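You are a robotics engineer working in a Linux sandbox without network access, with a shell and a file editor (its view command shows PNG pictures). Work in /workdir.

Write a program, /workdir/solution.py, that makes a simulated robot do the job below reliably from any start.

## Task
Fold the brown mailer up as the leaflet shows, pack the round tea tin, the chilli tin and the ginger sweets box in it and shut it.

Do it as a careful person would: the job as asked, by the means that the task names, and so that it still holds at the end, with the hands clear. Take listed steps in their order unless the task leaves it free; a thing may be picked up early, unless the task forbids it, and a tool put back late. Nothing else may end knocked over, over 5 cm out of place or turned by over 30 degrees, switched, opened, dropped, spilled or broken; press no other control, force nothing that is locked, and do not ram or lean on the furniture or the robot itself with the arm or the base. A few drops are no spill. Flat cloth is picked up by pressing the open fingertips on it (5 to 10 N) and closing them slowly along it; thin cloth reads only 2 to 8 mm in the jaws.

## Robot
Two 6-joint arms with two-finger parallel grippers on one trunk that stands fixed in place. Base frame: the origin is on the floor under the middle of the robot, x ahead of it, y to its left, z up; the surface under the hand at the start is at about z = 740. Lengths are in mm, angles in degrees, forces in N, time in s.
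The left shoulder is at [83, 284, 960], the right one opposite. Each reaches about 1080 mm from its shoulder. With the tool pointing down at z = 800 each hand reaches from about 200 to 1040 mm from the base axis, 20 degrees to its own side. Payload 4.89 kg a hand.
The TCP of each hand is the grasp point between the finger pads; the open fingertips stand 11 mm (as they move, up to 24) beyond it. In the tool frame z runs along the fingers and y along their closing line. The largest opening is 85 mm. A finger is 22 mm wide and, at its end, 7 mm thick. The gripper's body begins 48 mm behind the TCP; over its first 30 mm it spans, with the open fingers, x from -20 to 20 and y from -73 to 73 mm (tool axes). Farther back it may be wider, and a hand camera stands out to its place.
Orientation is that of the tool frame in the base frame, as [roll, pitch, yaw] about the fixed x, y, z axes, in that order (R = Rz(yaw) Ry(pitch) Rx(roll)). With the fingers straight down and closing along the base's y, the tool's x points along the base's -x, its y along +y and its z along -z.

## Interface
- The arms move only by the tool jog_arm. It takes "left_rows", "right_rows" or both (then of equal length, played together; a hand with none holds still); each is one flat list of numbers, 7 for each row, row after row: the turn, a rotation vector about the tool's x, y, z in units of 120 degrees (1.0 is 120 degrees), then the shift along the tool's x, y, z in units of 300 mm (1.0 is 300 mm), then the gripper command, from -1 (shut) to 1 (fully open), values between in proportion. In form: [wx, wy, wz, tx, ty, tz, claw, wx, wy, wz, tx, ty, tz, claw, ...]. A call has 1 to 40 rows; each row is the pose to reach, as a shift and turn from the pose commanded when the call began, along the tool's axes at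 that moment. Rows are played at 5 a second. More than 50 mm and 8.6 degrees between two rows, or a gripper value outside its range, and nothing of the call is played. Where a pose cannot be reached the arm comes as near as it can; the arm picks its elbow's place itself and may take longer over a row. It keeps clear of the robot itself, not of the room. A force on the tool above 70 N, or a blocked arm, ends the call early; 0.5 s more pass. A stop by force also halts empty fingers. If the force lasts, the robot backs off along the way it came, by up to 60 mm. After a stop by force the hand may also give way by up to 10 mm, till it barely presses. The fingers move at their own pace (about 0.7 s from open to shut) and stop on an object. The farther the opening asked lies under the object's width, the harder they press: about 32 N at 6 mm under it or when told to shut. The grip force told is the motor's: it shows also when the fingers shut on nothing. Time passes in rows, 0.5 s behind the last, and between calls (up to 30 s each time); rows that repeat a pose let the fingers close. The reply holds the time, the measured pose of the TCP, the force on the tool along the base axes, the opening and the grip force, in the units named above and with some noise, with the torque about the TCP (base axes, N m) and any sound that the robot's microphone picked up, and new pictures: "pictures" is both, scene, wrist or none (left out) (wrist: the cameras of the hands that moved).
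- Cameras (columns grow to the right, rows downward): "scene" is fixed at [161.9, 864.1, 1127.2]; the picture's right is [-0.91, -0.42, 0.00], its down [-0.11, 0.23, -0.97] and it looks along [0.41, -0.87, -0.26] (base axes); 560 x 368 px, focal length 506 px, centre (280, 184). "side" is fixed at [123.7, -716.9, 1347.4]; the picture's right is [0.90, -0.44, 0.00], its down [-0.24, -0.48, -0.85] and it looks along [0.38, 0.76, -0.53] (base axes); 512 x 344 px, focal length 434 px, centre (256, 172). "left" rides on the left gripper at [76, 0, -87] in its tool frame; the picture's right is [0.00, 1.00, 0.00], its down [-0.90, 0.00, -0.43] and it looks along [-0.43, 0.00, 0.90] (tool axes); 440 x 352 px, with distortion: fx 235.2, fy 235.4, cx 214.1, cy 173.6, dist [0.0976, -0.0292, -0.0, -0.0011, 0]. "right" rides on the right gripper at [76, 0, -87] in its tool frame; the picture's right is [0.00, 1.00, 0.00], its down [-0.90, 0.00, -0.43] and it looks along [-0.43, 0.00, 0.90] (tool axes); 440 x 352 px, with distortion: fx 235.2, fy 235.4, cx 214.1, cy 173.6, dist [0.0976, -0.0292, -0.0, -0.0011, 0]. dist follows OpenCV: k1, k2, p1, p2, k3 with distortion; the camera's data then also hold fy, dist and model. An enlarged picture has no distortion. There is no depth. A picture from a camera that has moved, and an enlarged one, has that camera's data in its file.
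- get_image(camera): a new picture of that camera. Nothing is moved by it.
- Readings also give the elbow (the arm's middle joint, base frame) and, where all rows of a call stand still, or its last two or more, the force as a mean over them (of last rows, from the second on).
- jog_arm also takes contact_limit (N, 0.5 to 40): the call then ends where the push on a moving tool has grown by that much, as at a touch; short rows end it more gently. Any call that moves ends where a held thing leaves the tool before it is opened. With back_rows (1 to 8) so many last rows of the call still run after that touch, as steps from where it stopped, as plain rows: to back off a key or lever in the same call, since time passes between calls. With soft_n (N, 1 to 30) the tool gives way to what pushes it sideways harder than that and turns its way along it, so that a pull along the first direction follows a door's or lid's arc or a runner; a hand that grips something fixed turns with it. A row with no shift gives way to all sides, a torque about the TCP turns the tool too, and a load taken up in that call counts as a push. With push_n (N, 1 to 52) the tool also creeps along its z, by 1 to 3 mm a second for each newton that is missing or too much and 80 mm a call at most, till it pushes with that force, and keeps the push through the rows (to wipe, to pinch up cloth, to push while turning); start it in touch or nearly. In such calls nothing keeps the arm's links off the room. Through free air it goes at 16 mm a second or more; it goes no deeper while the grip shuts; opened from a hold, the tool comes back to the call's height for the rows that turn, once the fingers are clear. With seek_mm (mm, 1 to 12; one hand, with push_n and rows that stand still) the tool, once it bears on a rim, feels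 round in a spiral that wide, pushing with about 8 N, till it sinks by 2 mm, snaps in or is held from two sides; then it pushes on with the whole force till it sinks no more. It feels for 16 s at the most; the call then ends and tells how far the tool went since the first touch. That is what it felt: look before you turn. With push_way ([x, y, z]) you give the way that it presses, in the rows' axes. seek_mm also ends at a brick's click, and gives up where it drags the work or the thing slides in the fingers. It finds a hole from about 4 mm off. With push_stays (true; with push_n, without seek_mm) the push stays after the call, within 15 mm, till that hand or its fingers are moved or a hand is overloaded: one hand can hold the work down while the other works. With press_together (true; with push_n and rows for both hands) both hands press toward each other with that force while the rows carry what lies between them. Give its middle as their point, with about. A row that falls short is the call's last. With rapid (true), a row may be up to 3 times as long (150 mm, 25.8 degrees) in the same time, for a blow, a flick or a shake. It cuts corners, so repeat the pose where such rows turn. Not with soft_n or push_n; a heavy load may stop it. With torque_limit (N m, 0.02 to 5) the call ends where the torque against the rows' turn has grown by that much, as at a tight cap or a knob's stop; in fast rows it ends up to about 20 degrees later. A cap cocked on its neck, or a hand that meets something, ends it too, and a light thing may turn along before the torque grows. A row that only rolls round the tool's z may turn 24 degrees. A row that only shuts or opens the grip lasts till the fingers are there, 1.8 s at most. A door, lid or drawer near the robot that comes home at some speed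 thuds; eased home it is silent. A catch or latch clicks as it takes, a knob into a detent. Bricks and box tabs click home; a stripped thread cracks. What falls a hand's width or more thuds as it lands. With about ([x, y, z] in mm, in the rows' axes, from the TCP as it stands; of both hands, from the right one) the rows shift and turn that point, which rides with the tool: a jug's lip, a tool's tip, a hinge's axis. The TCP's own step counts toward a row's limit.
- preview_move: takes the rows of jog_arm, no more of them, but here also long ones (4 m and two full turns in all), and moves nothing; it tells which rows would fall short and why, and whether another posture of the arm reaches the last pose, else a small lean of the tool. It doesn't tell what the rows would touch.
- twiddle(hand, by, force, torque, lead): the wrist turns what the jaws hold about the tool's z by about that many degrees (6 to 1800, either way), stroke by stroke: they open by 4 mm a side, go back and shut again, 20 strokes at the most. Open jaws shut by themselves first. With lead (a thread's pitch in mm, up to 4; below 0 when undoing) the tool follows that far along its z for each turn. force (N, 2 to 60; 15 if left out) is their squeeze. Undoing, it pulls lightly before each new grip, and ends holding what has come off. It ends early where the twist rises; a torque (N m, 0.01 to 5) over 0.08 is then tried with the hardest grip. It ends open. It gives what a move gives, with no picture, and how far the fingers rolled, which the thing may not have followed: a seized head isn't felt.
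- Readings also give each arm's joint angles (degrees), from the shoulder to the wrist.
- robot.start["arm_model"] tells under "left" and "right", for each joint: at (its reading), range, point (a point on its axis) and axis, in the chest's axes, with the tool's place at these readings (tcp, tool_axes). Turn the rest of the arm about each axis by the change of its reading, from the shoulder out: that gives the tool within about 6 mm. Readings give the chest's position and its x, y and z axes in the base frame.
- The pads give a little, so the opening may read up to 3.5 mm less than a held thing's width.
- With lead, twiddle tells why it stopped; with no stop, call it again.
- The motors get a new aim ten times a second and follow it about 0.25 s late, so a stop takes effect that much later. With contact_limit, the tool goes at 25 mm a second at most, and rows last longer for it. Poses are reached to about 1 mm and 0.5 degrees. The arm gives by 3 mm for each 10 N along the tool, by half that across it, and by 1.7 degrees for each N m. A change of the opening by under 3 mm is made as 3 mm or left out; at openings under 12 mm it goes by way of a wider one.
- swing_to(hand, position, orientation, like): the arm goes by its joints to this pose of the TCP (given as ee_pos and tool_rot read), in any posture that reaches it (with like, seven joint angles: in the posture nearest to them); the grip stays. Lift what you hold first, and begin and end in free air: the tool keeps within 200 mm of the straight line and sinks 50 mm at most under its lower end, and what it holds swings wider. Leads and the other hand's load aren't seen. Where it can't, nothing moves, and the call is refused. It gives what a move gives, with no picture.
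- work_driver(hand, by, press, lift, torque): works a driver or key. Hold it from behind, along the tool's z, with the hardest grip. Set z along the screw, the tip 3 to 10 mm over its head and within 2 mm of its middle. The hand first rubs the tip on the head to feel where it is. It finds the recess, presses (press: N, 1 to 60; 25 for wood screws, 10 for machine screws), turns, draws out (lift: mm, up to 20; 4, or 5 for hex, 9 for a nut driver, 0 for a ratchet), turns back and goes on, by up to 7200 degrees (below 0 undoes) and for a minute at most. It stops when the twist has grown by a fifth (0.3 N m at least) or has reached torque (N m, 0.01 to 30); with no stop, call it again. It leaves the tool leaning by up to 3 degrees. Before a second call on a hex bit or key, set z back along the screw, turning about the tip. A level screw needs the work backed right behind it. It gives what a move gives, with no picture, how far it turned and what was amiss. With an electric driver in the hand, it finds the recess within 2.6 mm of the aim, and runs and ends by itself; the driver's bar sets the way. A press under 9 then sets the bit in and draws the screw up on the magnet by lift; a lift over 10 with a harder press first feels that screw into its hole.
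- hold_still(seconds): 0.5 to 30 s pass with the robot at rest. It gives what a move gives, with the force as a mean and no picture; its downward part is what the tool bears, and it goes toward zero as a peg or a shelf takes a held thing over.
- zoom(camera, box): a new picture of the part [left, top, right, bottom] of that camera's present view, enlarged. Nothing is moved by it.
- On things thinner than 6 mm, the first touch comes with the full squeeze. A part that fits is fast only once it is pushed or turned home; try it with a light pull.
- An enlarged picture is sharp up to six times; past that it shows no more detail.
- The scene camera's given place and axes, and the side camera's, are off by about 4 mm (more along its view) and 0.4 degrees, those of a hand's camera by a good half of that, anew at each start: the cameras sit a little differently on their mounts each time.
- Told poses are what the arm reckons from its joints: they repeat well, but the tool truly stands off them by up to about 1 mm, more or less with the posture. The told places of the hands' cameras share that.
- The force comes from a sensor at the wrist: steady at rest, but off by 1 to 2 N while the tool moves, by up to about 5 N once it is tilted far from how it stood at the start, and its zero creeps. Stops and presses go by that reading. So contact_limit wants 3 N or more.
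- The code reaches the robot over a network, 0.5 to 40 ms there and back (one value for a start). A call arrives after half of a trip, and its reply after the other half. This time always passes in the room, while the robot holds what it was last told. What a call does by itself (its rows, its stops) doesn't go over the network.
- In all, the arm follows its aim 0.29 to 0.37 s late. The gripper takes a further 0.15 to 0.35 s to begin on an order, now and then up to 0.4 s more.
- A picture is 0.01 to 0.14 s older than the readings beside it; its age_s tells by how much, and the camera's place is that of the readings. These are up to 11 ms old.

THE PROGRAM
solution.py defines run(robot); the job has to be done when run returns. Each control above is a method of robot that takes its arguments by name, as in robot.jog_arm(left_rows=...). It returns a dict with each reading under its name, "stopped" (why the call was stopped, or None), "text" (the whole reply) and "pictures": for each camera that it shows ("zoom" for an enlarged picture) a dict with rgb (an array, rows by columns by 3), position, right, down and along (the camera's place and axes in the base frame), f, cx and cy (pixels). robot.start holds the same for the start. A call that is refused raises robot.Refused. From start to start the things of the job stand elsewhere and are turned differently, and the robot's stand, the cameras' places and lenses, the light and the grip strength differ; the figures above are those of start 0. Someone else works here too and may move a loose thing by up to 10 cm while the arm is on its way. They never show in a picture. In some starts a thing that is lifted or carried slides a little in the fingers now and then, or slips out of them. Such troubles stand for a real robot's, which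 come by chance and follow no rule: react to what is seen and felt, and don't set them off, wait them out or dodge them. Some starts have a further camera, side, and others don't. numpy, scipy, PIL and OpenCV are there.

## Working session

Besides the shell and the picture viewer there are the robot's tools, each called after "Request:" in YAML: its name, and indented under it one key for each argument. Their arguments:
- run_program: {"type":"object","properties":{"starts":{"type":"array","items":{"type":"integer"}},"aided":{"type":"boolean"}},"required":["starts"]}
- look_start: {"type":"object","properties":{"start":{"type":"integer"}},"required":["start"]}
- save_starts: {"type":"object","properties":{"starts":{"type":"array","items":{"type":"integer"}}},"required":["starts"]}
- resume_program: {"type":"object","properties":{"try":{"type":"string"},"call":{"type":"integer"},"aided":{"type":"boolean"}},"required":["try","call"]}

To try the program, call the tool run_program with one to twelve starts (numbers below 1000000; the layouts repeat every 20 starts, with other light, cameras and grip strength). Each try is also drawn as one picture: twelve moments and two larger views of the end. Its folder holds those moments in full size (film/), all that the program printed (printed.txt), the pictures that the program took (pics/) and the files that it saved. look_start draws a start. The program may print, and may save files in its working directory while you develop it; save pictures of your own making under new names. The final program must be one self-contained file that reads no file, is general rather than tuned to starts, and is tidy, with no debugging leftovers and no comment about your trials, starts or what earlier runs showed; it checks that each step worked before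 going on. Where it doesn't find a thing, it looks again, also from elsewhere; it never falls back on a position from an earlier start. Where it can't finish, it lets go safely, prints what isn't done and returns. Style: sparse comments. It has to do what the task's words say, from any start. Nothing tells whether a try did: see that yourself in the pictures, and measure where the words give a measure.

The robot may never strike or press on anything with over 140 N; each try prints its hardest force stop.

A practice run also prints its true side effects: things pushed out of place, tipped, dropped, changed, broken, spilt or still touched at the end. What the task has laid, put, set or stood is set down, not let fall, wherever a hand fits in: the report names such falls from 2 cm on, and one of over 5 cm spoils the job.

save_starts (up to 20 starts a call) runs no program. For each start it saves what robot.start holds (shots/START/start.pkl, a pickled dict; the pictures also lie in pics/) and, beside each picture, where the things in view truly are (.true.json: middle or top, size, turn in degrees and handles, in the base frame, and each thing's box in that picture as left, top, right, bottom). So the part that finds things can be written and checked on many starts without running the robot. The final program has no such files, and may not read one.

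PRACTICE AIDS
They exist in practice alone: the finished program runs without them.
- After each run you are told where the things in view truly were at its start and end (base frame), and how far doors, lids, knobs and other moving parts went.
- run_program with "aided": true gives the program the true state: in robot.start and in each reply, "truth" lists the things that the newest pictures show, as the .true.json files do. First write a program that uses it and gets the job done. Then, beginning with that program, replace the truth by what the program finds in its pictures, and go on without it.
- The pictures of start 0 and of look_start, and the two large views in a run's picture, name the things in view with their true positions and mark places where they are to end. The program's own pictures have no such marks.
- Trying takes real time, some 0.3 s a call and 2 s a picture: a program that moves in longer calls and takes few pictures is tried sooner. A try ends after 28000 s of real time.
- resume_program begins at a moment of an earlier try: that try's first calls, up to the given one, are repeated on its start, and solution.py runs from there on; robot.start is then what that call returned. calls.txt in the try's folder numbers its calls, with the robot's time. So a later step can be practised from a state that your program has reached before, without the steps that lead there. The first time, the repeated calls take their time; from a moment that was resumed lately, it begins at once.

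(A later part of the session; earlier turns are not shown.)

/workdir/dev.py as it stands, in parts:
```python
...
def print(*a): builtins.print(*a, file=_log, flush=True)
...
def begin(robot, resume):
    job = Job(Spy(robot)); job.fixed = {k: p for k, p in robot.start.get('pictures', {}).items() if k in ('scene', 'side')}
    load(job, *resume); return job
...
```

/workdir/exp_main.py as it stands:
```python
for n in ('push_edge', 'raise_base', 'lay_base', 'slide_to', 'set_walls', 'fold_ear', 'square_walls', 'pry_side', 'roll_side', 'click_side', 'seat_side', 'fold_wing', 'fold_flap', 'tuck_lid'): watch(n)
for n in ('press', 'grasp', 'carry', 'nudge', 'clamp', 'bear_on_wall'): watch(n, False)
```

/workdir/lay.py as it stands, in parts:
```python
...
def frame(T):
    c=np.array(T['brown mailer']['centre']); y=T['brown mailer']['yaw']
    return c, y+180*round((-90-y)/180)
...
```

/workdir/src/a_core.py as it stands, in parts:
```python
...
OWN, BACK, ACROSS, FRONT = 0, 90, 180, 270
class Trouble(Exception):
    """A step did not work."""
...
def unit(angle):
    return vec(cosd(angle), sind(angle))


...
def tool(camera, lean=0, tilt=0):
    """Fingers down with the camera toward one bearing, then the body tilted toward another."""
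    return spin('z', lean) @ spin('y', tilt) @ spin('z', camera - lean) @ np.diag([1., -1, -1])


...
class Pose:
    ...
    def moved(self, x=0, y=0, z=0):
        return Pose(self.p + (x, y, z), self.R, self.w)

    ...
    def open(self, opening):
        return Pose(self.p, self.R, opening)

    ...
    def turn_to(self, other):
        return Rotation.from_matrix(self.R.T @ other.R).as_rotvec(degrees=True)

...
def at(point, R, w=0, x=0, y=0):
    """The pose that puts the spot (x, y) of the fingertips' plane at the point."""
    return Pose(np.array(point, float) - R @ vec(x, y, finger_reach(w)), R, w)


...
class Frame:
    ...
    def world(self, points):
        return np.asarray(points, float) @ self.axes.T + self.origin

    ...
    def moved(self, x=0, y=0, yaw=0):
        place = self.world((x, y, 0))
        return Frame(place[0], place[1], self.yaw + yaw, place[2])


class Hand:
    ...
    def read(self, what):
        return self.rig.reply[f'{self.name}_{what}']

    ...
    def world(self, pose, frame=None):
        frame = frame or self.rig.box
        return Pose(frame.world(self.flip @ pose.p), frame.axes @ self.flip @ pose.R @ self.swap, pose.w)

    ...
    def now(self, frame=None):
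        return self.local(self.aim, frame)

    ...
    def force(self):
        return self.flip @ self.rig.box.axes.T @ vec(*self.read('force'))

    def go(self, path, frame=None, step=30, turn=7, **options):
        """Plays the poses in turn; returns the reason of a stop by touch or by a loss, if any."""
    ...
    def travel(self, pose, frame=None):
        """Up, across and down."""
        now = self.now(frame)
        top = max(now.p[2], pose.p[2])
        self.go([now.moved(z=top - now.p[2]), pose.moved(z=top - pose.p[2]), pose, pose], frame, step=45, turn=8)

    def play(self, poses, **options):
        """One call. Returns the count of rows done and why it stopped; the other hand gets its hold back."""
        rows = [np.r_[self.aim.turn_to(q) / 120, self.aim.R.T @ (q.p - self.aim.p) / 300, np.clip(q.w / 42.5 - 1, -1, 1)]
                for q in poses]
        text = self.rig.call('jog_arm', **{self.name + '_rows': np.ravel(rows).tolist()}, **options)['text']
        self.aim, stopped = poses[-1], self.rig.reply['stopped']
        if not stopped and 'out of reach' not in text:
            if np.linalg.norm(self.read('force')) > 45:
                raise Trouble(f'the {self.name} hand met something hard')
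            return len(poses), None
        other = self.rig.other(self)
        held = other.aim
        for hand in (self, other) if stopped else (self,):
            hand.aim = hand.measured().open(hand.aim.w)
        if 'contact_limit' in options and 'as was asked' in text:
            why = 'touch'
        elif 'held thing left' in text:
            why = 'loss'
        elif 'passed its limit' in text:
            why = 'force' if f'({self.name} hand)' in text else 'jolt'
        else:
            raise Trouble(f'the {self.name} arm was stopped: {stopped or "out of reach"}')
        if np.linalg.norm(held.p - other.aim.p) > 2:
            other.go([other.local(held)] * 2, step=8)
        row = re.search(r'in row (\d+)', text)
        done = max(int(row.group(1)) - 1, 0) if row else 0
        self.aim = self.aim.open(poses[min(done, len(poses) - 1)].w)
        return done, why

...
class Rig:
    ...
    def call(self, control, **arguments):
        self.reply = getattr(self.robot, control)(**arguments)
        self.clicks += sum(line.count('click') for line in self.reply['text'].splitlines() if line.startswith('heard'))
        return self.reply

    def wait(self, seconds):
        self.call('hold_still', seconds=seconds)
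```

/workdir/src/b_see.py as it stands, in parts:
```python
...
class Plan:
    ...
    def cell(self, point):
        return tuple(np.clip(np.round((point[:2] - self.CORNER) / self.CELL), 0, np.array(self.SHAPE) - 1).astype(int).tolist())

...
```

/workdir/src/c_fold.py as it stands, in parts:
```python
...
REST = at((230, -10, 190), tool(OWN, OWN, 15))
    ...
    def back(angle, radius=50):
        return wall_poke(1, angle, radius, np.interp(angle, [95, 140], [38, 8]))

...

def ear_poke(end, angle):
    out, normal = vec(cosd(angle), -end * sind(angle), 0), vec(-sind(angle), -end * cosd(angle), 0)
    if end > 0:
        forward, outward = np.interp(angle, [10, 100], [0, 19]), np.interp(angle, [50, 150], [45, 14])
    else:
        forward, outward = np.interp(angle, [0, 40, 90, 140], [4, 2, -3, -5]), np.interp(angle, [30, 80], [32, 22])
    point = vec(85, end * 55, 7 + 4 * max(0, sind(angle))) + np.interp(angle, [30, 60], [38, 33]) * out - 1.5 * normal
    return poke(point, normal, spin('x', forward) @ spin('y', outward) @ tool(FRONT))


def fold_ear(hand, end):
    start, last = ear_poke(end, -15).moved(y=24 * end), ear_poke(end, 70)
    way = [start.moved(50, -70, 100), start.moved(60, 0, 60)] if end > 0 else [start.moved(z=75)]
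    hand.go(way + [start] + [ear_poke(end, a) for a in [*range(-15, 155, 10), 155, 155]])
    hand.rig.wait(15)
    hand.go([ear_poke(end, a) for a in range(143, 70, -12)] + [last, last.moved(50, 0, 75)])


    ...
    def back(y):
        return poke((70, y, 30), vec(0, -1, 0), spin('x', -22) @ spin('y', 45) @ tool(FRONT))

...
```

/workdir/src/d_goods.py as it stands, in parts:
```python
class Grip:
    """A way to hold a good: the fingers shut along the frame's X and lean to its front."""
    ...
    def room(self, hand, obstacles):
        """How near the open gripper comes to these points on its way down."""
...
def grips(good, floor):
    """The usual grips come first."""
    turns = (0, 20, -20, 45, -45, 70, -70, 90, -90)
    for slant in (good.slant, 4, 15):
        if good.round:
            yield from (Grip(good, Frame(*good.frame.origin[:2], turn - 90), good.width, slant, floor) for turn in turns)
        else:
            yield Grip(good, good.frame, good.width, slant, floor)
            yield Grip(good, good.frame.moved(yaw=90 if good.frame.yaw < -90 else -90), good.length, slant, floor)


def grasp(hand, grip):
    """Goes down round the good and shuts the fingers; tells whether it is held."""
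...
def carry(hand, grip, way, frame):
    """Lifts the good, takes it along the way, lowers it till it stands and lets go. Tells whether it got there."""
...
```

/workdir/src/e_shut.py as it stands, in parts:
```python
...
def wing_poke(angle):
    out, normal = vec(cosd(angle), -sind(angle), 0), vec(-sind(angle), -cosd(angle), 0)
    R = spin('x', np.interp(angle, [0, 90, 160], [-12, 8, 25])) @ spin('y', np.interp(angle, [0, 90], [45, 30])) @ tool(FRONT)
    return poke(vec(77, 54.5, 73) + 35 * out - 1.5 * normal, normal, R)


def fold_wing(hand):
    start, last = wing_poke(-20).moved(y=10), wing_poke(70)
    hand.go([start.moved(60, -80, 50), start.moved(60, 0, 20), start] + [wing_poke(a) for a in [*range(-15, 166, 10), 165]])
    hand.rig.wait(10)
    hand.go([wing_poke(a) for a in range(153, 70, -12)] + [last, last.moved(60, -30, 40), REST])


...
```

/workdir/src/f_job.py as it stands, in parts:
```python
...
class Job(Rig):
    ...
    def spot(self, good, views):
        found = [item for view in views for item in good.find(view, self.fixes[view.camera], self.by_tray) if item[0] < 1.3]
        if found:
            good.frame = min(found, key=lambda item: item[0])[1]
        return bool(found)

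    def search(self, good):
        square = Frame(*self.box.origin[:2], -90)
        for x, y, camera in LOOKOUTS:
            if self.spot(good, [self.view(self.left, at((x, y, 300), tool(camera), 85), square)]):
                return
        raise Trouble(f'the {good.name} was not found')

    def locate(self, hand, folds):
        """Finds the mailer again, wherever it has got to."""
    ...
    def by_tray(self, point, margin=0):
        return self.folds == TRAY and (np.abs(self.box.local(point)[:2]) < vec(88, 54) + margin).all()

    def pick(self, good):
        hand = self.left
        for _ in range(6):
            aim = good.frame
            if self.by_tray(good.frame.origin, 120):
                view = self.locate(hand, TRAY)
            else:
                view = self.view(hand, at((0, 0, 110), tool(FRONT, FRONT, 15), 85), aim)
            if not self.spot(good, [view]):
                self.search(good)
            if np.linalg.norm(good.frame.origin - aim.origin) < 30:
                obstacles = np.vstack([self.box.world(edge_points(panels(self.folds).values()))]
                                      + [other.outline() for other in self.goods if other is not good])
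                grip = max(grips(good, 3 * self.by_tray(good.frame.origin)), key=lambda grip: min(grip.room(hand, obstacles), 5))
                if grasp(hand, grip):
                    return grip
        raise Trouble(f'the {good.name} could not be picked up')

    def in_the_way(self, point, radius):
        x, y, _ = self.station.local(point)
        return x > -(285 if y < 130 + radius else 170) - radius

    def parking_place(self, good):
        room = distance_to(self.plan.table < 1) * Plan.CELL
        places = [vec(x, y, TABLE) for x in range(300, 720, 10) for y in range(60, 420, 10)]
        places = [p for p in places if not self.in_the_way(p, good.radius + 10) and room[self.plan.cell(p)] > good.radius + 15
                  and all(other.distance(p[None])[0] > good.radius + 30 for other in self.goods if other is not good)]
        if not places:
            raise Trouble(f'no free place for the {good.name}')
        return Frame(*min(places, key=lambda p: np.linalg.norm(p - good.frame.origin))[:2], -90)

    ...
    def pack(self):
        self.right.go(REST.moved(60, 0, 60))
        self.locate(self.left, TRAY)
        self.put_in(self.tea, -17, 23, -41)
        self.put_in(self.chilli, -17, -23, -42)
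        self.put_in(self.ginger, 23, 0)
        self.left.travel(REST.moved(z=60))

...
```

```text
truly, at the start (base frame, mm): brown mailer middle [483.0, -194.0, 741.0], turned -64.0 degrees; round tea tin middle [479.0, 43.0, 751.0], turned -56.0 degrees; brown mailer inside top [487.0, -192.0, 743.0], turned -64.0 degrees; chilli tin middle [608.0, 106.0, 752.0], turned -32.0 degrees; ginger sweets box middle [723.0, 47.0, 750.0], turned 6.0 degrees; brown mailer right back ear middle [604.0, -256.0, 741.0], turned to 0.0 degrees (shut 90.0, open 0.0); brown mailer right lid wing middle [675.0, -211.0, 741.0], turned to 0.0 degrees (shut 90.0, open 0.0); brown mailer right wall top middle [548.0, -330.0, 741.0], turned to 0.0 degrees (shut 90.0, open 0.0); brown mailer right outer wall middle [534.0, -300.0, 741.0], turned to -0.0 degrees (shut 90.0, open 0.0); brown mailer right inner wall middle [562.0, -359.0, 741.0], turned to 0.0 degrees (shut 90.0, open 0.0); brown mailer back wall middle [558.0, -158.0, 741.0], turned to -0.0 degrees (shut 90.0, open 0.0); brown mailer lid middle [632.0, -122.0, 741.0], turned to -0.0 degrees (shut 90.0, open 0.0); brown mailer right front ear middle [456.0, -327.0, 741.0], turned to -0.0 degrees (shut 90.0, open 0.0); mailer leaflet middle [904.0, -240.0, 873.0], turned -97.0 degrees; brown mailer tuck flap middle [703.0, -89.0, 741.0], turned to -0.0 degrees (shut 90.0, open 0.0); brown mailer front wall middle [408.0, -230.0, 741.0], turned to 0.0 degrees (shut 90.0, open 0.0)
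truly, at the end (base frame, mm): brown mailer middle [483.0, -140.0, 741.0], turned -90.0 degrees; round tea tin middle [503.0, -181.0, 754.0], turned -58.0 degrees; brown mailer inside top [487.0, -140.0, 743.0], turned -90.0 degrees; chilli tin middle [457.0, -182.0, 755.0], turned -32.0 degrees; ginger sweets box middle [482.0, -118.0, 753.0], turned 0.0 degrees; brown mailer left wall top middle [483.0, -54.0, 801.0], turned to 88.1 degrees (shut 90.0, open 0.0); brown mailer right wall top middle [482.0, -225.0, 801.0], turned to 88.2 degrees (shut 90.0, open 0.0); brown mailer left outer wall middle [483.0, -51.0, 771.0], turned to 89.5 degrees (shut 90.0, open 0.0); brown mailer right outer wall middle [482.0, -228.0, 771.0], turned to 89.5 degrees (shut 90.0, open 0.0); brown mailer left front ear middle [452.0, -55.0, 770.0], turned to 89.5 degrees (shut 90.0, open 0.0); brown mailer left lid wing middle [484.0, -64.0, 777.0], turned to 93.0 degrees (shut 90.0, open 0.0); brown mailer left inner wall middle [483.0, -58.0, 772.0], turned to 91.2 degrees (shut 90.0, open 0.0); brown mailer right front ear middle [452.0, -225.0, 770.0], turned to 89.5 degrees (shut 90.0, open 0.0); brown mailer right lid wing middle [483.0, -216.0, 777.0], turned to 92.9 degrees (shut 90.0, open 0.0); brown mailer right inner wall middle [482.0, -221.0, 772.0], turned to 91.1 degrees (shut 90.0, open 0.0); brown mailer left back ear middle [513.0, -55.0, 769.0], turned to 89.5 degrees (shut 90.0, open 0.0)
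truly, parts that move: brown mailer right back ear turns from 90 (shut) to 0 (open) degrees: 0 at the start, -8 to 147.6 on the way, 90 at the end; brown mailer right lid wing turns from 90 (shut) to 0 (open) degrees: 0 at the start, 0 to 157.1 on the way, 92.9 at the end; brown mailer right wall top turns from 90 (shut) to 0 (open) degrees: 0 at the start, 0 to 98.5 on the way, 88.2 at the end; brown mailer right outer wall turns from 90 (shut) to 0 (open) degrees: -0 at the start, -0.1 to 90.4 on the way, 89.5 at the end; brown mailer right inner wall turns from 90 (shut) to 0 (open) degrees: 0 at the start, -0.1 to 108.5 on the way, 91.1 at the end; brown mailer back wall turns from 90 (shut) to 0 (open) degrees: -0 at the start, -0.1 to 144.7 on the way, 91.1 at the end; brown mailer lid turns from 90 (shut) to 0 (open) degrees: -0 at the start, -1.5 to 90.9 on the way, 90.9 at the end; brown mailer right front ear turns from 90 (shut) to 0 (open) degrees: -0 at the start, -22.8 to 154.9 on the way, 89.5 at the end

start 132: the program ran to its end; ended at 807 s after 306 calls; force stops 0; side effects: none; picture: runs/077_start132/film.png
truly, at the start (base frame, mm): brown mailer middle [403.0, -298.0, 741.0], turned -102.0 degrees; round tea tin middle [422.0, 50.0, 751.0], turned -44.0 degrees; brown mailer inside top [407.0, -298.0, 743.0], turned -102.0 degrees; chilli tin middle [530.0, 24.0, 752.0], turned 159.0 degrees; ginger sweets box middle [623.0, -64.0, 750.0], turned 116.0 degrees; brown mailer right lid wing middle [544.0, -429.0, 741.0], turned to 0.0 degrees (shut 90.0, open 0.0); brown mailer right back ear middle [460.0, -421.0, 741.0], turned to 0.0 degrees (shut 90.0, open 0.0); brown mailer lid middle [565.0, -333.0, 741.0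], turned to -0.0 degrees (shut 90.0, open 0.0); brown mailer back wall middle [485.0, -315.0, 741.0], turned to -0.0 degrees (shut 90.0, open 0.0); brown mailer tuck flap middle [641.0, -349.0, 741.0], turned to -0.0 degrees (shut 90.0, open 0.0); brown mailer right outer wall middle [378.0, -413.0, 741.0], turned to -0.0 degrees (shut 90.0, open 0.0); brown mailer right wall top middle [371.0, -445.0, 741.0], turned to 0.0 degrees (shut 90.0, open 0.0); brown mailer right inner wall middle [364.0, -477.0, 741.0], turned to 0.0 degrees (shut 90.0, open 0.0); brown mailer left lid wing middle [586.0, -236.0, 741.0], turned to 0.0 degrees (shut 90.0, open 0.0); brown mailer left back ear middle [506.0, -209.0, 741.0], turned to 0.0 degrees (shut 90.0, open 0.0); brown mailer right front ear middle [300.0, -386.0, 741.0], turned to -0.0 degrees (shut 90.0, open 0.0)
truly, at the end (base frame, mm): brown mailer middle [483.0, -139.0, 741.0], turned -90.0 degrees; round tea tin middle [505.0, -178.0, 754.0], turned -44.0 degrees; brown mailer inside top [487.0, -139.0, 743.0], turned -90.0 degrees; chilli tin middle [459.0, -178.0, 755.0], turned 152.0 degrees; ginger sweets box middle [482.0, -116.0, 753.0], turned -180.0 degrees; brown mailer left wall top middle [483.0, -54.0, 801.0], turned to 87.5 degrees (shut 90.0, open 0.0); brown mailer right wall top middle [483.0, -224.0, 801.0], turned to 87.7 degrees (shut 90.0, open 0.0); brown mailer left outer wall middle [483.0, -51.0, 771.0], turned to 89.5 degrees (shut 90.0, open 0.0); brown mailer right outer wall middle [483.0, -228.0, 771.0], turned to 89.5 degrees (shut 90.0, open 0.0); brown mailer left lid wing middle [483.0, -63.0, 778.0], turned to 93.2 degrees (shut 90.0, open 0.0); brown mailer right lid wing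 middle [483.0, -215.0, 778.0], turned to 92.3 degrees (shut 90.0, open 0.0); brown mailer left front ear middle [452.0, -54.0, 770.0], turned to 89.5 degrees (shut 90.0, open 0.0); brown mailer right front ear middle [453.0, -224.0, 770.0], turned to 89.5 degrees (shut 90.0, open 0.0); brown mailer left inner wall middle [483.0, -58.0, 772.0], turned to 91.8 degrees (shut 90.0, open 0.0); brown mailer right inner wall middle [483.0, -221.0, 772.0], turned to 91.6 degrees (shut 90.0, open 0.0); brown mailer left back ear middle [513.0, -54.0, 769.0], turned to 89.5 degrees (shut 90.0, open 0.0)
truly, parts that move: brown mailer right lid wing turns from 90 (shut) to 0 (open) degrees: 0 at the start, 0 to 155.5 on the way, 92.3 at the end; brown mailer right back ear turns from 90 (shut) to 0 (open) degrees: 0 at the start, -8.1 to 149 on the way, 90 at the end; brown mailer lid turns from 90 (shut) to 0 (open) degrees: -0 at the start, -1.8 to 89.9 on the way, 89.9 at the end; brown mailer back wall turns from 90 (shut) to 0 (open) degrees: -0 at the start, -0.1 to 144.8 on the way, 90.9 at the end; brown mailer tuck flap turns from 90 (shut) to 0 (open) degrees: -0 at the start, -0.1 to 109.3 on the way, 89.7 at the end; brown mailer right outer wall turns from 90 (shut) to 0 (open) degrees: -0 at the start, -0.1 to 90.4 on the way, 89.5 at the end; brown mailer right wall top turns from 90 (shut) to 0 (open) degrees: 0 at the start, 0 to 98.5 on the way, 87.7 at the end; brown mailer right inner wall turns from 90 (shut) to 0 (open) degrees: 0 at the start, -0.1 to 109.2 on the way, 91.6 at the end
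```

```bash
cd /workdir; ./S 10; ./L 077_start128 | sed -n '/-- pack/,$p' | cut -c1-200 | grep -v "fit ("; ls runs/077_start128/pics | grep png | tail -14 | tr '\n' ' '
```

```text
== 077_start120: 114 lines, last step -- end n=277 t=778
== 077_start121: 115 lines, last step -- end n=280 t=784
[24] grasp l -> False | l [309.3 109.2 94.6] F[0.1 -0.2 -0.2] w63
== 077_start124: 113 lines, last step -- end n=266 t=741
== 077_start125: 113 lines, last step -- end n=271 t=758
== 077_start126: 103 lines, last step -- end n=247 t=731
== 077_start128: 97 lines, last step -- pack n=206 t=572
[215] grasp l -> False | l [324.3 -151.3 94.1] F[-0.4 -0.2 1.0] w69
  [220] ["left hand out of reach, approached as far as the arm can: row 4 (row 4: the arm would meet the robot's body; short by 5.0 mm and 0.0 degrees)"]
    raise Trouble(f'the {self.name} arm was stopped: {stopped or "out of reach"}')
Trouble: the left arm was stopped: out of reach
== 077_start129: 124 lines, last step -- end n=294 t=795
[245] grasp l -> False | l [339.3 53.6 90.9] F[0.6 -0.3 -0.3] w62
== 077_start130: 116 lines, last step -- end n=276 t=767
== 077_start131: 113 lines, last step -- end n=279 t=787
== 077_start132: 131 lines, last step -- end n=306 t=807
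[27] carry l -> False | l [471.3 -81.6 79.3] F[0.3 0.3 -0.9] w39
[240] carry l -> False | l [190.1 0.7 81.7] F[0.2 -0.1 -0.6] w33
-- pack n=206 t=572
   locate moved [-1.6 2.5] 0.3 box[-0.4 1.6 -0.7 0.0], back 89
   spot round  (309.8,169.5,-87.4) err [-0.2 -0.5] in box [-322.3 -150.3]
[215] grasp l -> False | l [324.3 -151.3 94.1] F[-0.4 -0.2 1.0] w69
   spot round  (329.6,240.3,-88.0) err [-0.4 0.3] in box [-391.7 -126.0]
   spot round  (329.6,239.5,-83.5) err [-0.4 -0.5] in box [-390.9 -126.1]
  [220] ["left hand out of reach, approached as far as the arm can: row 4 (row 4: the arm would meet the robot's body; short by 5.0 mm and 0.0 degrees)"]
~~~~~~~~^^^^^^^^^^^^^^^^^^^^^^^^^^^^^^^^^^^
  File "sol.py", line 167, in travel
    self.go([now.moved(z=top - now.p[2]), pose.moved(z=top - pose.p[2]), pose, pose], frame, step=45, turn=8)
    ~~~~~~~^^^^^^^^^^^^^^^^^^^^^^^^^^^^^^^^^^^^^^^^^^^^^^^^^^^^^^^^^^^^^^^^^^^^^^^^^^^^^^^^^^^^^^^^^^^^^^^^^^
  File "sol.py", line 156, in go
    played, why = self.play(rows[:40], **options)
                  ~~~~~~~~~^^^^^^^^^^^^^^^^^^^^^^
  File "sol.py", line 190, in play
    raise Trouble(f'the {self.name} arm was stopped: {stopped or "out of reach"}')
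Trouble: the left arm was stopped: out of reach

[220] FAIL | l [392.9 -126.9 51.4] F[-0.4 -0.5 0.7] w69 | r [291.6 -12.8 249.9] F[1.4 0.0 0.3] w0
   <221 fail> 
   <222 fail> 
188_zoom.png 192_zoom.png 197_zoom.png 201_zoom.png 227_zoom.png 231_zoom.png 240_zoom.png 244_zoom.png 250_left.png 252_left.png 258_left.png 260_left.png 262_zoom.png 263_zoom.png 
```

```bash
cd /workdir; cat > exp.py <<'E'
def main(robot):
    job = begin(robot, ('077_start128', 'pack')); h = job.left
    job.right.go(REST.moved(60, 0, 60))
    h.travel(at((0, 0, 110), tool(FRONT, FRONT, 15), 85), Frame(330, 240, -90))
    print(job.shoulders)
    def prev(poses):
        rows = [np.r_[h.aim.turn_to(q) / 120, h.aim.R.T @ (q.p - h.aim.p) / 300, 1] for q in poses]
        return robot.preview_move(left_rows=np.ravel(rows).tolist())
    first = True
    for bearing in (-15, -35, -55):
        for reach in (240, 270, 300, 330, 360):
            p = job.shoulders['left'][:2] + reach * unit(bearing); o = ''
            for slant in (15, 4, -12):
                for turn in (0, 45, 90, 135, -45, -90, -135):
                    g = Grip(job.tea, Frame(*p, turn - 90), 49, slant, 0)
                    r = prev([h.world(q, g.frame) for q in (g.wide.moved(z=100), g.wide)])
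                    bad = 'short' in r['text'] and 'short by' in r['text']
                    if first or bad and first is False: print(repr(r['text'][:500]), list(r)); first = False if not bad else None
                    o += 'x' if bad else '.'
                o += ' '
            print(bearing, reach, p, o)
E
```

```text
(no output)
```

Request:
resume_program:
  try: "077_start128"
  call: 206
  aided: true

```text
start 128: the program ran to its end; ended at 585 s after 317 calls; force stops 0; side effects: none; picture: runs/078_start128/film.png
truly, at the start (base frame, mm): brown mailer middle [316.0, -231.0, 741.0], turned -103.0 degrees; round tea tin middle [334.0, 36.0, 751.0], turned -126.0 degrees; brown mailer inside top [320.0, -232.0, 743.0], turned -103.0 degrees; chilli tin middle [407.0, 133.0, 752.0], turned 17.0 degrees; ginger sweets box middle [527.0, -31.0, 750.0], turned 49.0 degrees; tea towel middle [444.0, -679.0, 760.0], its own corners [[447.0, -674.0, 741.0], [365.0, -577.0, 744.0], [507.0, -637.0, 741.0], [431.0, -838.0, 741.0]], 27% lying open; brown mailer right lid wing middle [455.0, -365.0, 741.0], turned to 0.0 degrees (shut 90.0, open 0.0); brown mailer tuck flap middle [553.0, -287.0, 741.0], turned to -0.0 degrees (shut 90.0, open 0.0); brown mailer left inner wall middle [358.0, -52.0, 741.0], turned to 0.0 degrees (shut 90.0, open 0.0); brown mailer left lid wing middle [500.0, -173.0, 741.0], turned to 0.0 degrees (shut 90.0, open 0.0); brown mailer left back ear middle [421.0, -144.0, 741.0], turned to 0.0 degrees (shut 90.0, open 0.0); brown mailer left wall top middle [350.0, -84.0, 741.0], turned to 0.0 degrees (shut 90.0, open 0.0); brown mailer right back ear middle [371.0, -355.0, 741.0], turned to 0.0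 degrees (shut 90.0, open 0.0); brown mailer lid middle [477.0, -269.0, 741.0], turned to -0.0 degrees (shut 90.0, open 0.0); brown mailer left outer wall middle [343.0, -116.0, 741.0], turned to -0.0 degrees (shut 90.0, open 0.0); mailer leaflet middle [753.0, -210.0, 873.0], turned -94.0 degrees
truly, at the end (base frame, mm): brown mailer middle [482.0, -142.0, 741.0], turned -87.0 degrees; round tea tin middle [310.0, 170.0, 751.0], turned -126.0 degrees; brown mailer inside top [486.0, -142.0, 743.0], turned -87.0 degrees; chilli tin middle [389.0, 190.0, 752.0], turned 17.0 degrees; ginger sweets box middle [651.0, 89.0, 750.0], turned 0.0 degrees; brown mailer right lid wing middle [542.0, -238.0, 853.0], turned to 0.2 degrees (shut 90.0, open 0.0); brown mailer right wall top middle [487.0, -227.0, 801.0], turned to 88.2 degrees (shut 90.0, open 0.0); brown mailer tuck flap middle [537.0, -139.0, 931.0], turned to 0.1 degrees (shut 90.0, open 0.0); brown mailer right outer wall middle [487.0, -231.0, 771.0], turned to 89.5 degrees (shut 90.0, open 0.0); brown mailer right front ear middle [456.0, -229.0, 770.0], turned to 89.5 degrees (shut 90.0, open 0.0); brown mailer right inner wall middle [486.0, -224.0, 772.0], turned to 91.1 degrees (shut 90.0, open 0.0); brown mailer right back ear middle [517.0, -226.0, 770.0], turned to 89.5 degrees (shut 90.0, open 0.0); brown mailer left front ear middle [446.0, -59.0, 770.0], turned to 89.5 degrees (shut 90.0, open 0.0); brown mailer left wall top middle [477.0, -57.0, 801.0], turned to 86.9 degrees (shut 90.0, open 0.0); brown mailer left outer wall middle [477.0, -54.0, 771.0], turned to 89.5 degrees (shut 90.0, open 0.0); brown mailer lid middle [537.0, -139.0, 853.0], turned to 0.7 degrees (shut 90.0, open 0.0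)
truly, parts that move: brown mailer right lid wing turns from 90 (shut) to 0 (open) degrees: 0 at the start, 0 to 0.3 on the way, 0.2 at the end; brown mailer tuck flap turns from 90 (shut) to 0 (open) degrees: -0 at the start, -0 to 0.1 on the way, 0.1 at the end; brown mailer left inner wall turns from 90 (shut) to 0 (open) degrees: 0 at the start, 0 to 107.7 on the way, 92.4 at the end; brown mailer left lid wing turns from 90 (shut) to 0 (open) degrees: 0 at the start, 0 to 0.7 on the way, 0.5 at the end; brown mailer left back ear turns from 90 (shut) to 0 (open) degrees: 0 at the start, -18.9 to 147.5 on the way, 89.5 at the end; brown mailer left wall top turns from 90 (shut) to 0 (open) degrees: 0 at the start, -1 to 99.1 on the way, 86.9 at the end; brown mailer right back ear turns from 90 (shut) to 0 (open) degrees: 0 at the start, -7.7 to 148.9 on the way, 89.5 at the end; brown mailer lid turns from 90 (shut) to 0 (open) degrees: -0 at the start, -0 to 1.5 on the way, 0.7 at the end
```

```bash
cd /workdir; ./L
```

```text
/workdir/runs/078_start128
{'left': array([60.0, 420.0, 0.0]), 'right': array([60.0, -420.0, 0.0])}
"left hand would fall short: row 1, 2 (row 1: the arm would meet the robot's body; short by 86.0 mm and 0.0 degrees; no clear posture reaches the last pose from here; it does with the tool turned by [-10.0, 11.0, -3.0] degrees about the base axes)" ['stopped', 'text', 'left hand would fall short', 'truth', 'pictures']
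-15 240 [291.8 357.9] xxx.xx. xxxxxxx ..xx.xx 
-15 270 [320.8 350.1] xx..xx. xx..xx. ..xx..x 
-15 300 [349.8 342.4] xx..x.. ....... ...x..x 
-15 330 [378.8 334.6] x...x.. ....... ....... 
-15 360 [407.7 326.8] ....... ....... ....... 
-35 240 [256.6 282.3] xx..xxx xxxxxxx .xxx..x 
-35 270 [281.2 265.1] xx..xx. xx..xx. ..xx..x 
-35 300 [305.7 247.9] x...xx. ....... ..xx... 
-35 330 [330.3 230.7] x...x.. ....... ...x... 
-35 360 [354.9 213.5] ....... ....... ....... 
-55 240 [197.7 223.4] xxxxxxx xxxxxxx .xxxxxx 
-55 270 [214.9 198.8] xxx.xxx x.x.xxx .xxx.xx 
-55 300 [232.1 174.3] x...xx. ....... ..xx... 
-55 330 [249.3 149.7] ....xx. ....... ...x... 
-55 360 [266.5 125.1] ....... ....... ....... 
```

```bash
cd /workdir; python3 - <<'E'
s = open('src/a_core.py').read()
s = s.replace('''    def play(self, poses, **options):
        """One call. Returns the count of rows done and why it stopped; the other hand gets its hold back."""
        rows = [np.r_[self.aim.turn_to(q) / 120, self.aim.R.T @ (q.p - self.aim.p) / 300, np.clip(q.w / 42.5 - 1, -1, 1)]
                for q in poses]
        text = self.rig.call('jog_arm', **{self.name + '_rows': np.ravel(rows).tolist()}, **options)['text']
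''', '''    def rows(self, poses):
        rows = [np.r_[self.aim.turn_to(q) / 120, self.aim.R.T @ (q.p - self.aim.p) / 300, np.clip(q.w / 42.5 - 1, -1, 1)]
                for q in poses]
        return {self.name + '_rows': np.ravel(rows).tolist()}

    def reaches(self, poses, frame):
        return 'would fall short' not in self.rig.robot.preview_move(**self.rows([self.world(pose, frame) for pose in poses]))['text']

    def play(self, poses, **options):
        """One call. Returns the count of rows done and why it stopped; the other hand gets its hold back."""
        text = self.rig.call('jog_arm', **self.rows(poses), **options)['text']
''')
open('src/a_core.py', 'w').write(s)
E
grep -rh "out of reach" runs/*/log.txt | cut -c1-260 | sed 's/[0-9.]\+/N/g' | sort | uniq -c | sort -rn | head -8; grep -n "def play" -A32 src/a_core.py
```

```text
      4   [N] ['left hand out of reach, approached as far as the arm can: row N (row N: the arm would meet the other arm; short by N mm and N degrees)']
      4     raise Trouble(f'the {selfNname} arm was stopped: {selfNrigNreply["stopped"] or "out of reach"}')
      2   [N] ["right hand out of reach, approached as far as the arm can: row N (row N: the arm would meet the robot's body; short by N mm and N degrees)"]
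      2     raise Trouble(f'the {selfNname} arm was stopped: {stopped or "out of reach"}')
      1 Trouble: the right arm was stopped: out of reach
      1 Trouble: the left arm was stopped: out of reach
      1   [N] ['left hand out of reach, approached as far as the arm can: row N (row N: the arm would meet the other arm; short by N mm and N degrees)', 'stopped in row N (left hand): the arm was blocked (arm near the other arm); the commanded pose is now the 
      1   [N] ['left hand out of reach, approached as far as the arm can: row N (row N: joint N at its end (N is at the shoulder); short by N mm and N degrees)']
177:    def play(self, poses, **options):
178-        """One call. Returns the count of rows done and why it stopped; the other hand gets its hold back."""
179-        text = self.rig.call('jog_arm', **self.rows(poses), **options)['text']
180-        self.aim, stopped = poses[-1], self.rig.reply['stopped']
181-        if not stopped and 'out of reach' not in text:
182-            if np.linalg.norm(self.read('force')) > 45:
183-                raise Trouble(f'the {self.name} hand met something hard')
184-            return len(poses), None
185-        other = self.rig.other(self)
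186-        held = other.aim
187-        for hand in (self, other) if stopped else (self,):
188-            hand.aim = hand.measured().open(hand.aim.w)
189-        if 'contact_limit' in options and 'as was asked' in text:
190-            why = 'touch'
191-        elif 'held thing left' in text:
192-            why = 'loss'
193-        elif 'passed its limit' in text:
194-            why = 'force' if f'({self.name} hand)' in text else 'jolt'
195-        else:
196-            raise Trouble(f'the {self.name} arm was stopped: {stopped or "out of reach"}')
197-        if np.linalg.norm(held.p - other.aim.p) > 2:
198-            other.go([other.local(held)] * 2, step=8)
199-        row = re.search(r'in row (\d+)', text)
200-        done = max(int(row.group(1)) - 1, 0) if row else 0
201-        self.aim = self.aim.open(poses[min(done, len(poses) - 1)].w)
202-        return done, why
203-
204-    def feel(self, start, way, least=3.0, steps=8):
205-        """Steps on from the start until something resists; returns how far off it lay, or None."""
206-        self.go([start] * 3, step=8)
207-        free = self.force()
208-        for i in range(1, steps + 1):
209-            self.go([start.moved(*(way * 2 * i))] * 3)
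```

```bash
cd /workdir; python3 - <<'E'
s = open('src/a_core.py').read()
s = s.replace('''        if 'contact_limit' in options and 'as was asked' in text:
''', '''        short = re.search(r'out of reach.*?row (\\d+).*?short by ([\\d.]+) mm', text)
        if short and not stopped and float(short[2]) < 15 and int(short[1]) < len(poses):
            return int(short[1]), 'short'
        if 'contact_limit' in options and 'as was asked' in text:
''')
s = s.replace("max(int(row.group(1)) - 1, 0)", "max(int(row[1]) - 1, 0)")
open('src/a_core.py', 'w').write(s)
s = open('src/d_goods.py').read()
s = s.replace("for slant in (good.slant, 4, 15):", "for slant in (good.slant, 4, 15, -12):")
open('src/d_goods.py', 'w').write(s)
s = open('src/f_job.py').read()
s = s.replace('''            if self.spot(good, [self.view(self.left, at((x, y, 300), tool(camera), 85), square)]):
''', '''            pose = at((x, y, 300), tool(camera), 85)
            if self.left.reaches([pose], square) and self.spot(good, [self.view(self.left, pose, square)]):
''')
s = s.replace('''                view = self.view(hand, at((0, 0, 110), tool(FRONT, FRONT, 15), 85), aim)
''', '''                lean = np.interp(hand.reach(aim.origin), [260, 360], [-12, 15])
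                view = self.view(hand, at((0, 0, 110), tool(FRONT, FRONT, lean), 85), Frame(*aim.origin[:2], -90 if lean < 15 else aim.yaw))
''')
s = s.replace('''                grip = max(grips(good, 3 * self.by_tray(good.frame.origin)), key=lambda grip: min(grip.room(hand, obstacles), 5))
                if grasp(hand, grip):
''', '''                ranked = sorted(grips(good, 3 * self.by_tray(good.frame.origin)), key=lambda grip: -min(grip.room(hand, obstacles), 5))
                grip = next((grip for grip in ranked if hand.reaches([grip.wide.moved(z=100), grip.wide], grip.frame)), None)
                if grip and grasp(hand, grip):
''')
s = s.replace('''        places = [p for p in places if not self.in_the_way(p, good.radius + 10) and room[self.plan.cell(p)] > good.radius + 15
''', '''        places = [p for p in places if not self.in_the_way(p, good.radius + 10) and self.left.reach(p) > 375
                  and room[self.plan.cell(p)] > good.radius + 15
''')
open('src/f_job.py', 'w').write(s)
E
grep -n "def pick" -A24 src/f_job.py
cat > exp.py <<'E'
exec(open('/workdir/exp_main.py').read())
def main(robot):
    job = begin(robot, ('077_start128', 'pack')); h = job.left
    job.right.go(REST.moved(60, 0, 60)); job.locate(h, TRAY)
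    def dump(good, x, y, yaw):
        """put it somewhere awkward"""
        g = job.pick(good)
        g2 = Grip(good, Frame(x, y, yaw), g.width, g.slant, 0)
        h.go(h.now().moved(z=40)); print('dump', x, y, carry(h, g2, [(0, 0, 32)], g2.frame)); good.frame = g2.frame
    job.chilli.slant = -10; dump(job.chilli, 290, 290, -90); job.chilli.slant = 4
    job.ginger.slant = -5; dump(job.ginger, 330, 180 + 50, -50) if False else None; job.ginger.slant = 10
    job.pack()
E
```

```text
98:    def pick(self, good):
99-        hand = self.left
100-        for _ in range(6):
101-            aim = good.frame
102-            if self.by_tray(good.frame.origin, 120):
103-                view = self.locate(hand, TRAY)
104-            else:
105-                lean = np.interp(hand.reach(aim.origin), [260, 360], [-12, 15])
106-                view = self.view(hand, at((0, 0, 110), tool(FRONT, FRONT, lean), 85), Frame(*aim.origin[:2], -90 if lean < 15 else aim.yaw))
107-            if not self.spot(good, [view]):
108-                self.search(good)
109-            if np.linalg.norm(good.frame.origin - aim.origin) < 30:
110-                obstacles = np.vstack([self.box.world(edge_points(panels(self.folds).values()))]
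111-                                      + [other.outline() for other in self.goods if other is not good])
112-                ranked = sorted(grips(good, 3 * self.by_tray(good.frame.origin)), key=lambda grip: -min(grip.room(hand, obstacles), 5))
113-                grip = next((grip for grip in ranked if hand.reaches([grip.wide.moved(z=100), grip.wide], grip.frame)), None)
114-                if grip and grasp(hand, grip):
115-                    return grip
116-        raise Trouble(f'the {good.name} could not be picked up')
117-
118-    def in_the_way(self, point, radius):
119-        x, y, _ = self.station.local(point)
120-        return x > -(285 if y < 130 + radius else 170) - radius
121-
122-    def parking_place(self, good):
```

Request:
resume_program:
  try: "077_start128"
  call: 206
  aided: true

```text
start 128: the program ran to its end; ended at 707 s after 86 calls; force stops 0; side effects: none; picture: runs/079_start128/film.png
truly, at the start (base frame, mm): brown mailer middle [316.0, -231.0, 741.0], turned -103.0 degrees; round tea tin middle [334.0, 36.0, 751.0], turned -126.0 degrees; brown mailer inside top [320.0, -232.0, 743.0], turned -103.0 degrees; chilli tin middle [407.0, 133.0, 752.0], turned 17.0 degrees; ginger sweets box middle [527.0, -31.0, 750.0], turned 49.0 degrees; tea towel middle [444.0, -679.0, 760.0], its own corners [[447.0, -674.0, 741.0], [365.0, -577.0, 744.0], [507.0, -637.0, 741.0], [431.0, -838.0, 741.0]], 27% lying open; brown mailer right lid wing middle [455.0, -365.0, 741.0], turned to 0.0 degrees (shut 90.0, open 0.0); brown mailer tuck flap middle [553.0, -287.0, 741.0], turned to -0.0 degrees (shut 90.0, open 0.0); brown mailer left inner wall middle [358.0, -52.0, 741.0], turned to 0.0 degrees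 (shut 90.0, open 0.0); brown mailer left lid wing middle [500.0, -173.0, 741.0], turned to 0.0 degrees (shut 90.0, open 0.0); brown mailer left back ear middle [421.0, -144.0, 741.0], turned to 0.0 degrees (shut 90.0, open 0.0); brown mailer left wall top middle [350.0, -84.0, 741.0], turned to 0.0 degrees (shut 90.0, open 0.0); brown mailer right back ear middle [371.0, -355.0, 741.0], turned to 0.0 degrees (shut 90.0, open 0.0); brown mailer lid middle [477.0, -269.0, 741.0], turned to -0.0 degrees (shut 90.0, open 0.0); brown mailer left outer wall middle [343.0, -116.0, 741.0], turned to -0.0 degrees (shut 90.0, open 0.0); mailer leaflet middle [753.0, -210.0, 873.0], turned -94.0 degrees
truly, at the end (base frame, mm): brown mailer middle [482.0, -142.0, 741.0], turned -87.0 degrees; round tea tin middle [505.0, -182.0, 754.0], turned -124.0 degrees; brown mailer inside top [486.0, -142.0, 743.0], turned -87.0 degrees; chilli tin middle [460.0, -185.0, 755.0], turned -78.0 degrees; ginger sweets box middle [478.0, -120.0, 753.0], turned 3.0 degrees; brown mailer left lid wing middle [531.0, -41.0, 853.0], turned to 0.5 degrees (shut 90.0, open 0.0); brown mailer tuck flap middle [536.0, -139.0, 931.0], turned to 0.1 degrees (shut 90.0, open 0.0); brown mailer left wall top middle [477.0, -57.0, 801.0], turned to 86.9 degrees (shut 90.0, open 0.0); brown mailer right lid wing middle [542.0, -238.0, 853.0], turned to 0.2 degrees (shut 90.0, open 0.0); brown mailer left outer wall middle [477.0, -54.0, 771.0], turned to 89.5 degrees (shut 90.0, open 0.0); brown mailer left front ear middle [446.0, -59.0, 770.0], turned to 89.5 degrees (shut 90.0, open 0.0); brown mailer left inner wall middle [477.0, -61.0, 772.0], turned to 92.4 degrees (shut 90.0, open 0.0); brown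 mailer lid middle [536.0, -139.0, 853.0], turned to 0.7 degrees (shut 90.0, open 0.0); brown mailer right wall top middle [487.0, -227.0, 801.0], turned to 88.2 degrees (shut 90.0, open 0.0); brown mailer right outer wall middle [487.0, -231.0, 771.0], turned to 89.5 degrees (shut 90.0, open 0.0); brown mailer right front ear middle [456.0, -229.0, 770.0], turned to 89.5 degrees (shut 90.0, open 0.0)
truly, parts that move: brown mailer right lid wing turns from 90 (shut) to 0 (open) degrees: 0 at the start, 0 to 0.2 on the way, 0.2 at the end; brown mailer tuck flap turns from 90 (shut) to 0 (open) degrees: -0 at the start, -0 to 0.1 on the way, 0.1 at the end; brown mailer left inner wall turns from 90 (shut) to 0 (open) degrees: 0 at the start, 0 to 92.4 on the way, 92.4 at the end; brown mailer left lid wing turns from 90 (shut) to 0 (open) degrees: 0 at the start, 0 to 0.5 on the way, 0.5 at the end; brown mailer left back ear turns from 90 (shut) to 0 (open) degrees: 0 at the start, 0 to 0 on the way, 0 at the end; brown mailer left wall top turns from 90 (shut) to 0 (open) degrees: 0 at the start, 0 to 86.9 on the way, 86.9 at the end; brown mailer right back ear turns from 90 (shut) to 0 (open) degrees: 0 at the start, 0 to 0 on the way, 0 at the end; brown mailer lid turns from 90 (shut) to 0 (open) degrees: -0 at the start, -0 to 0.7 on the way, 0.7 at the end
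```

```bash
cd /workdir; ./L | grep -v -E "fit \(|locate moved" | cut -c1-200
```

```text
/workdir/runs/079_start128
   spot chilli (390.3,188.4,-84.2) err [1.3 -1.6] in box [-336.3 -68.8]
[216] grasp l -> False | l [337.5 -67.7 95.5] F[0.1 -0.8 0.2] w63
   spot chilli (408.7,260.1,-94.5) err [-0.3 0.1] in box [-406.7 -45.7]
   spot chilli (409.4,259.2,-88.5) err [0.4 -0.8] in box [-405.6 -45.1]
[224] grasp l -> True | l [407.2 -44.6 12.4] F[0.1 -1.0 0.5] w43
[230] carry l -> True | l [445.2 -156.9 42.3] F[-0.2 -0.3 0.1] w48
dump 290 290 True
   spot round  (309.9,169.6,-96.9) err [-0.1 -0.4] in box [-322.2 -150.9]
[239] grasp l -> True | l [322.6 -152.2 9.2] F[-0.8 -1.3 1.2] w49
[246] carry l -> True | l [-16.8 13.0 41.8] F[-0.5 -0.7 0.3] w54
[249] nudge l | l [-0.7 22.8 11.1] F[-0.5 -1.0 0.8] w0
   spot round  (505.7,-182.2,-84.7) err [0.7 -0.2] in box [41.0 22.4]
   spot chilli (289.7,291.6,-94.6) err [-0.3 -0.4] in box [-445.3 -163.8]
[264] grasp l -> True | l [444.9 -164.7 12.6] F[-0.8 -0.6 1.9] w43
[271] carry l -> True | l [-16.8 -25.6 46.1] F[-0.4 -1.5 0.8] w48
[274] nudge l | l [-4.2 -23.0 10.7] F[0.4 -0.2 0.2] w0
   spot chilli (459.6,-186.1,-101.7) err [-0.4 -1.1] in box [41.9 -24.0]
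   spot ginger (651.1,88.5,-89.5) err [0.1 -0.5] in box [-220.2 184.4]
[282] grasp l -> True | l [220.0 185.6 7.3] F[0.1 -0.2 1.2] w42
[289] carry l -> True | l [23.6 -5.0 40.1] F[0.0 -0.3 0.1] w47
   spot ginger (478.8,-119.8,-84.7) err [0.8 0.2] in box [-22.8 -0.2]
```

```bash
cd /workdir; python3 - <<'E'
s = open('src/f_job.py').read()
s = s.replace("Frame(*aim.origin[:2], -90 if lean < 15 else aim.yaw))", "Frame(*aim.origin[:2], -90))")
open('src/f_job.py', 'w').write(s)
s = open('src/c_fold.py').read()
s = s.replace('''def ear_poke(end, angle):
''', '''def overbend(hand, poking, top, seconds):
    """Bends a panel far past square and lets it spring back. Tells whether its push on the way in is gone on the way out."""
    hand.go([poking(a) for a in range(-15, 85, 10)] + [poking(85)] * 3)
    push = hand.force()
    hand.go([poking(a) for a in [*range(95, top, 10), top, top]])
    hand.rig.wait(seconds)
    hand.go([poking(a) for a in range(top - 12, 90, -12)] + [poking(85)] * 3)
    push -= hand.force()
    hand.go(poking(70))
    print('   push', push)
    return np.linalg.norm(push) > 1


def ear_poke(end, angle):
''')
s = s.replace('''    start, last = ear_poke(end, -15).moved(y=24 * end), ear_poke(end, 70)
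    way = [start.moved(50, -70, 100), start.moved(60, 0, 60)] if end > 0 else [start.moved(z=75)]
    hand.go(way + [start] + [ear_poke(end, a) for a in [*range(-15, 155, 10), 155, 155]])
    hand.rig.wait(15)
    hand.go([ear_poke(end, a) for a in range(143, 70, -12)] + [last, last.moved(50, 0, 75)])
''', '''    start = ear_poke(end, -15).moved(y=24 * end)
    way = [start.moved(50, -70, 100), start.moved(60, 0, 60)] if end > 0 else [start.moved(z=75)]
    for _ in range(3):
        hand.go(way + [start])
        stays = overbend(hand, lambda angle: ear_poke(end, angle), 155, 15)
        hand.go(hand.now().moved(50, 0, 75))
        if stays:
            return
    raise Trouble(f'an ear on the {hand.name} does not stay folded')
''')
open('src/c_fold.py', 'w').write(s)
s = open('src/e_shut.py').read()
s = s.replace('''    start, last = wing_poke(-20).moved(y=10), wing_poke(70)
    hand.go([start.moved(60, -80, 50), start.moved(60, 0, 20), start] + [wing_poke(a) for a in [*range(-15, 166, 10), 165]])
    hand.rig.wait(10)
    hand.go([wing_poke(a) for a in range(153, 70, -12)] + [last, last.moved(60, -30, 40), REST])
''', '''    start = wing_poke(-20).moved(y=10)
    for _ in range(3):
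        hand.go([start.moved(60, -80, 50), start.moved(60, 0, 20), start])
        stays = overbend(hand, wing_poke, 165, 10)
        hand.go([hand.now().moved(60, -30, 40), REST])
        if stays:
            return
    raise Trouble(f'the {hand.name} wing does not stay folded')
''')
open('src/e_shut.py', 'w').write(s)
E
cat exp_main.py > exp.py; echo "def main(robot): play(robot)" >> exp.py
```

```text
(no output)
```

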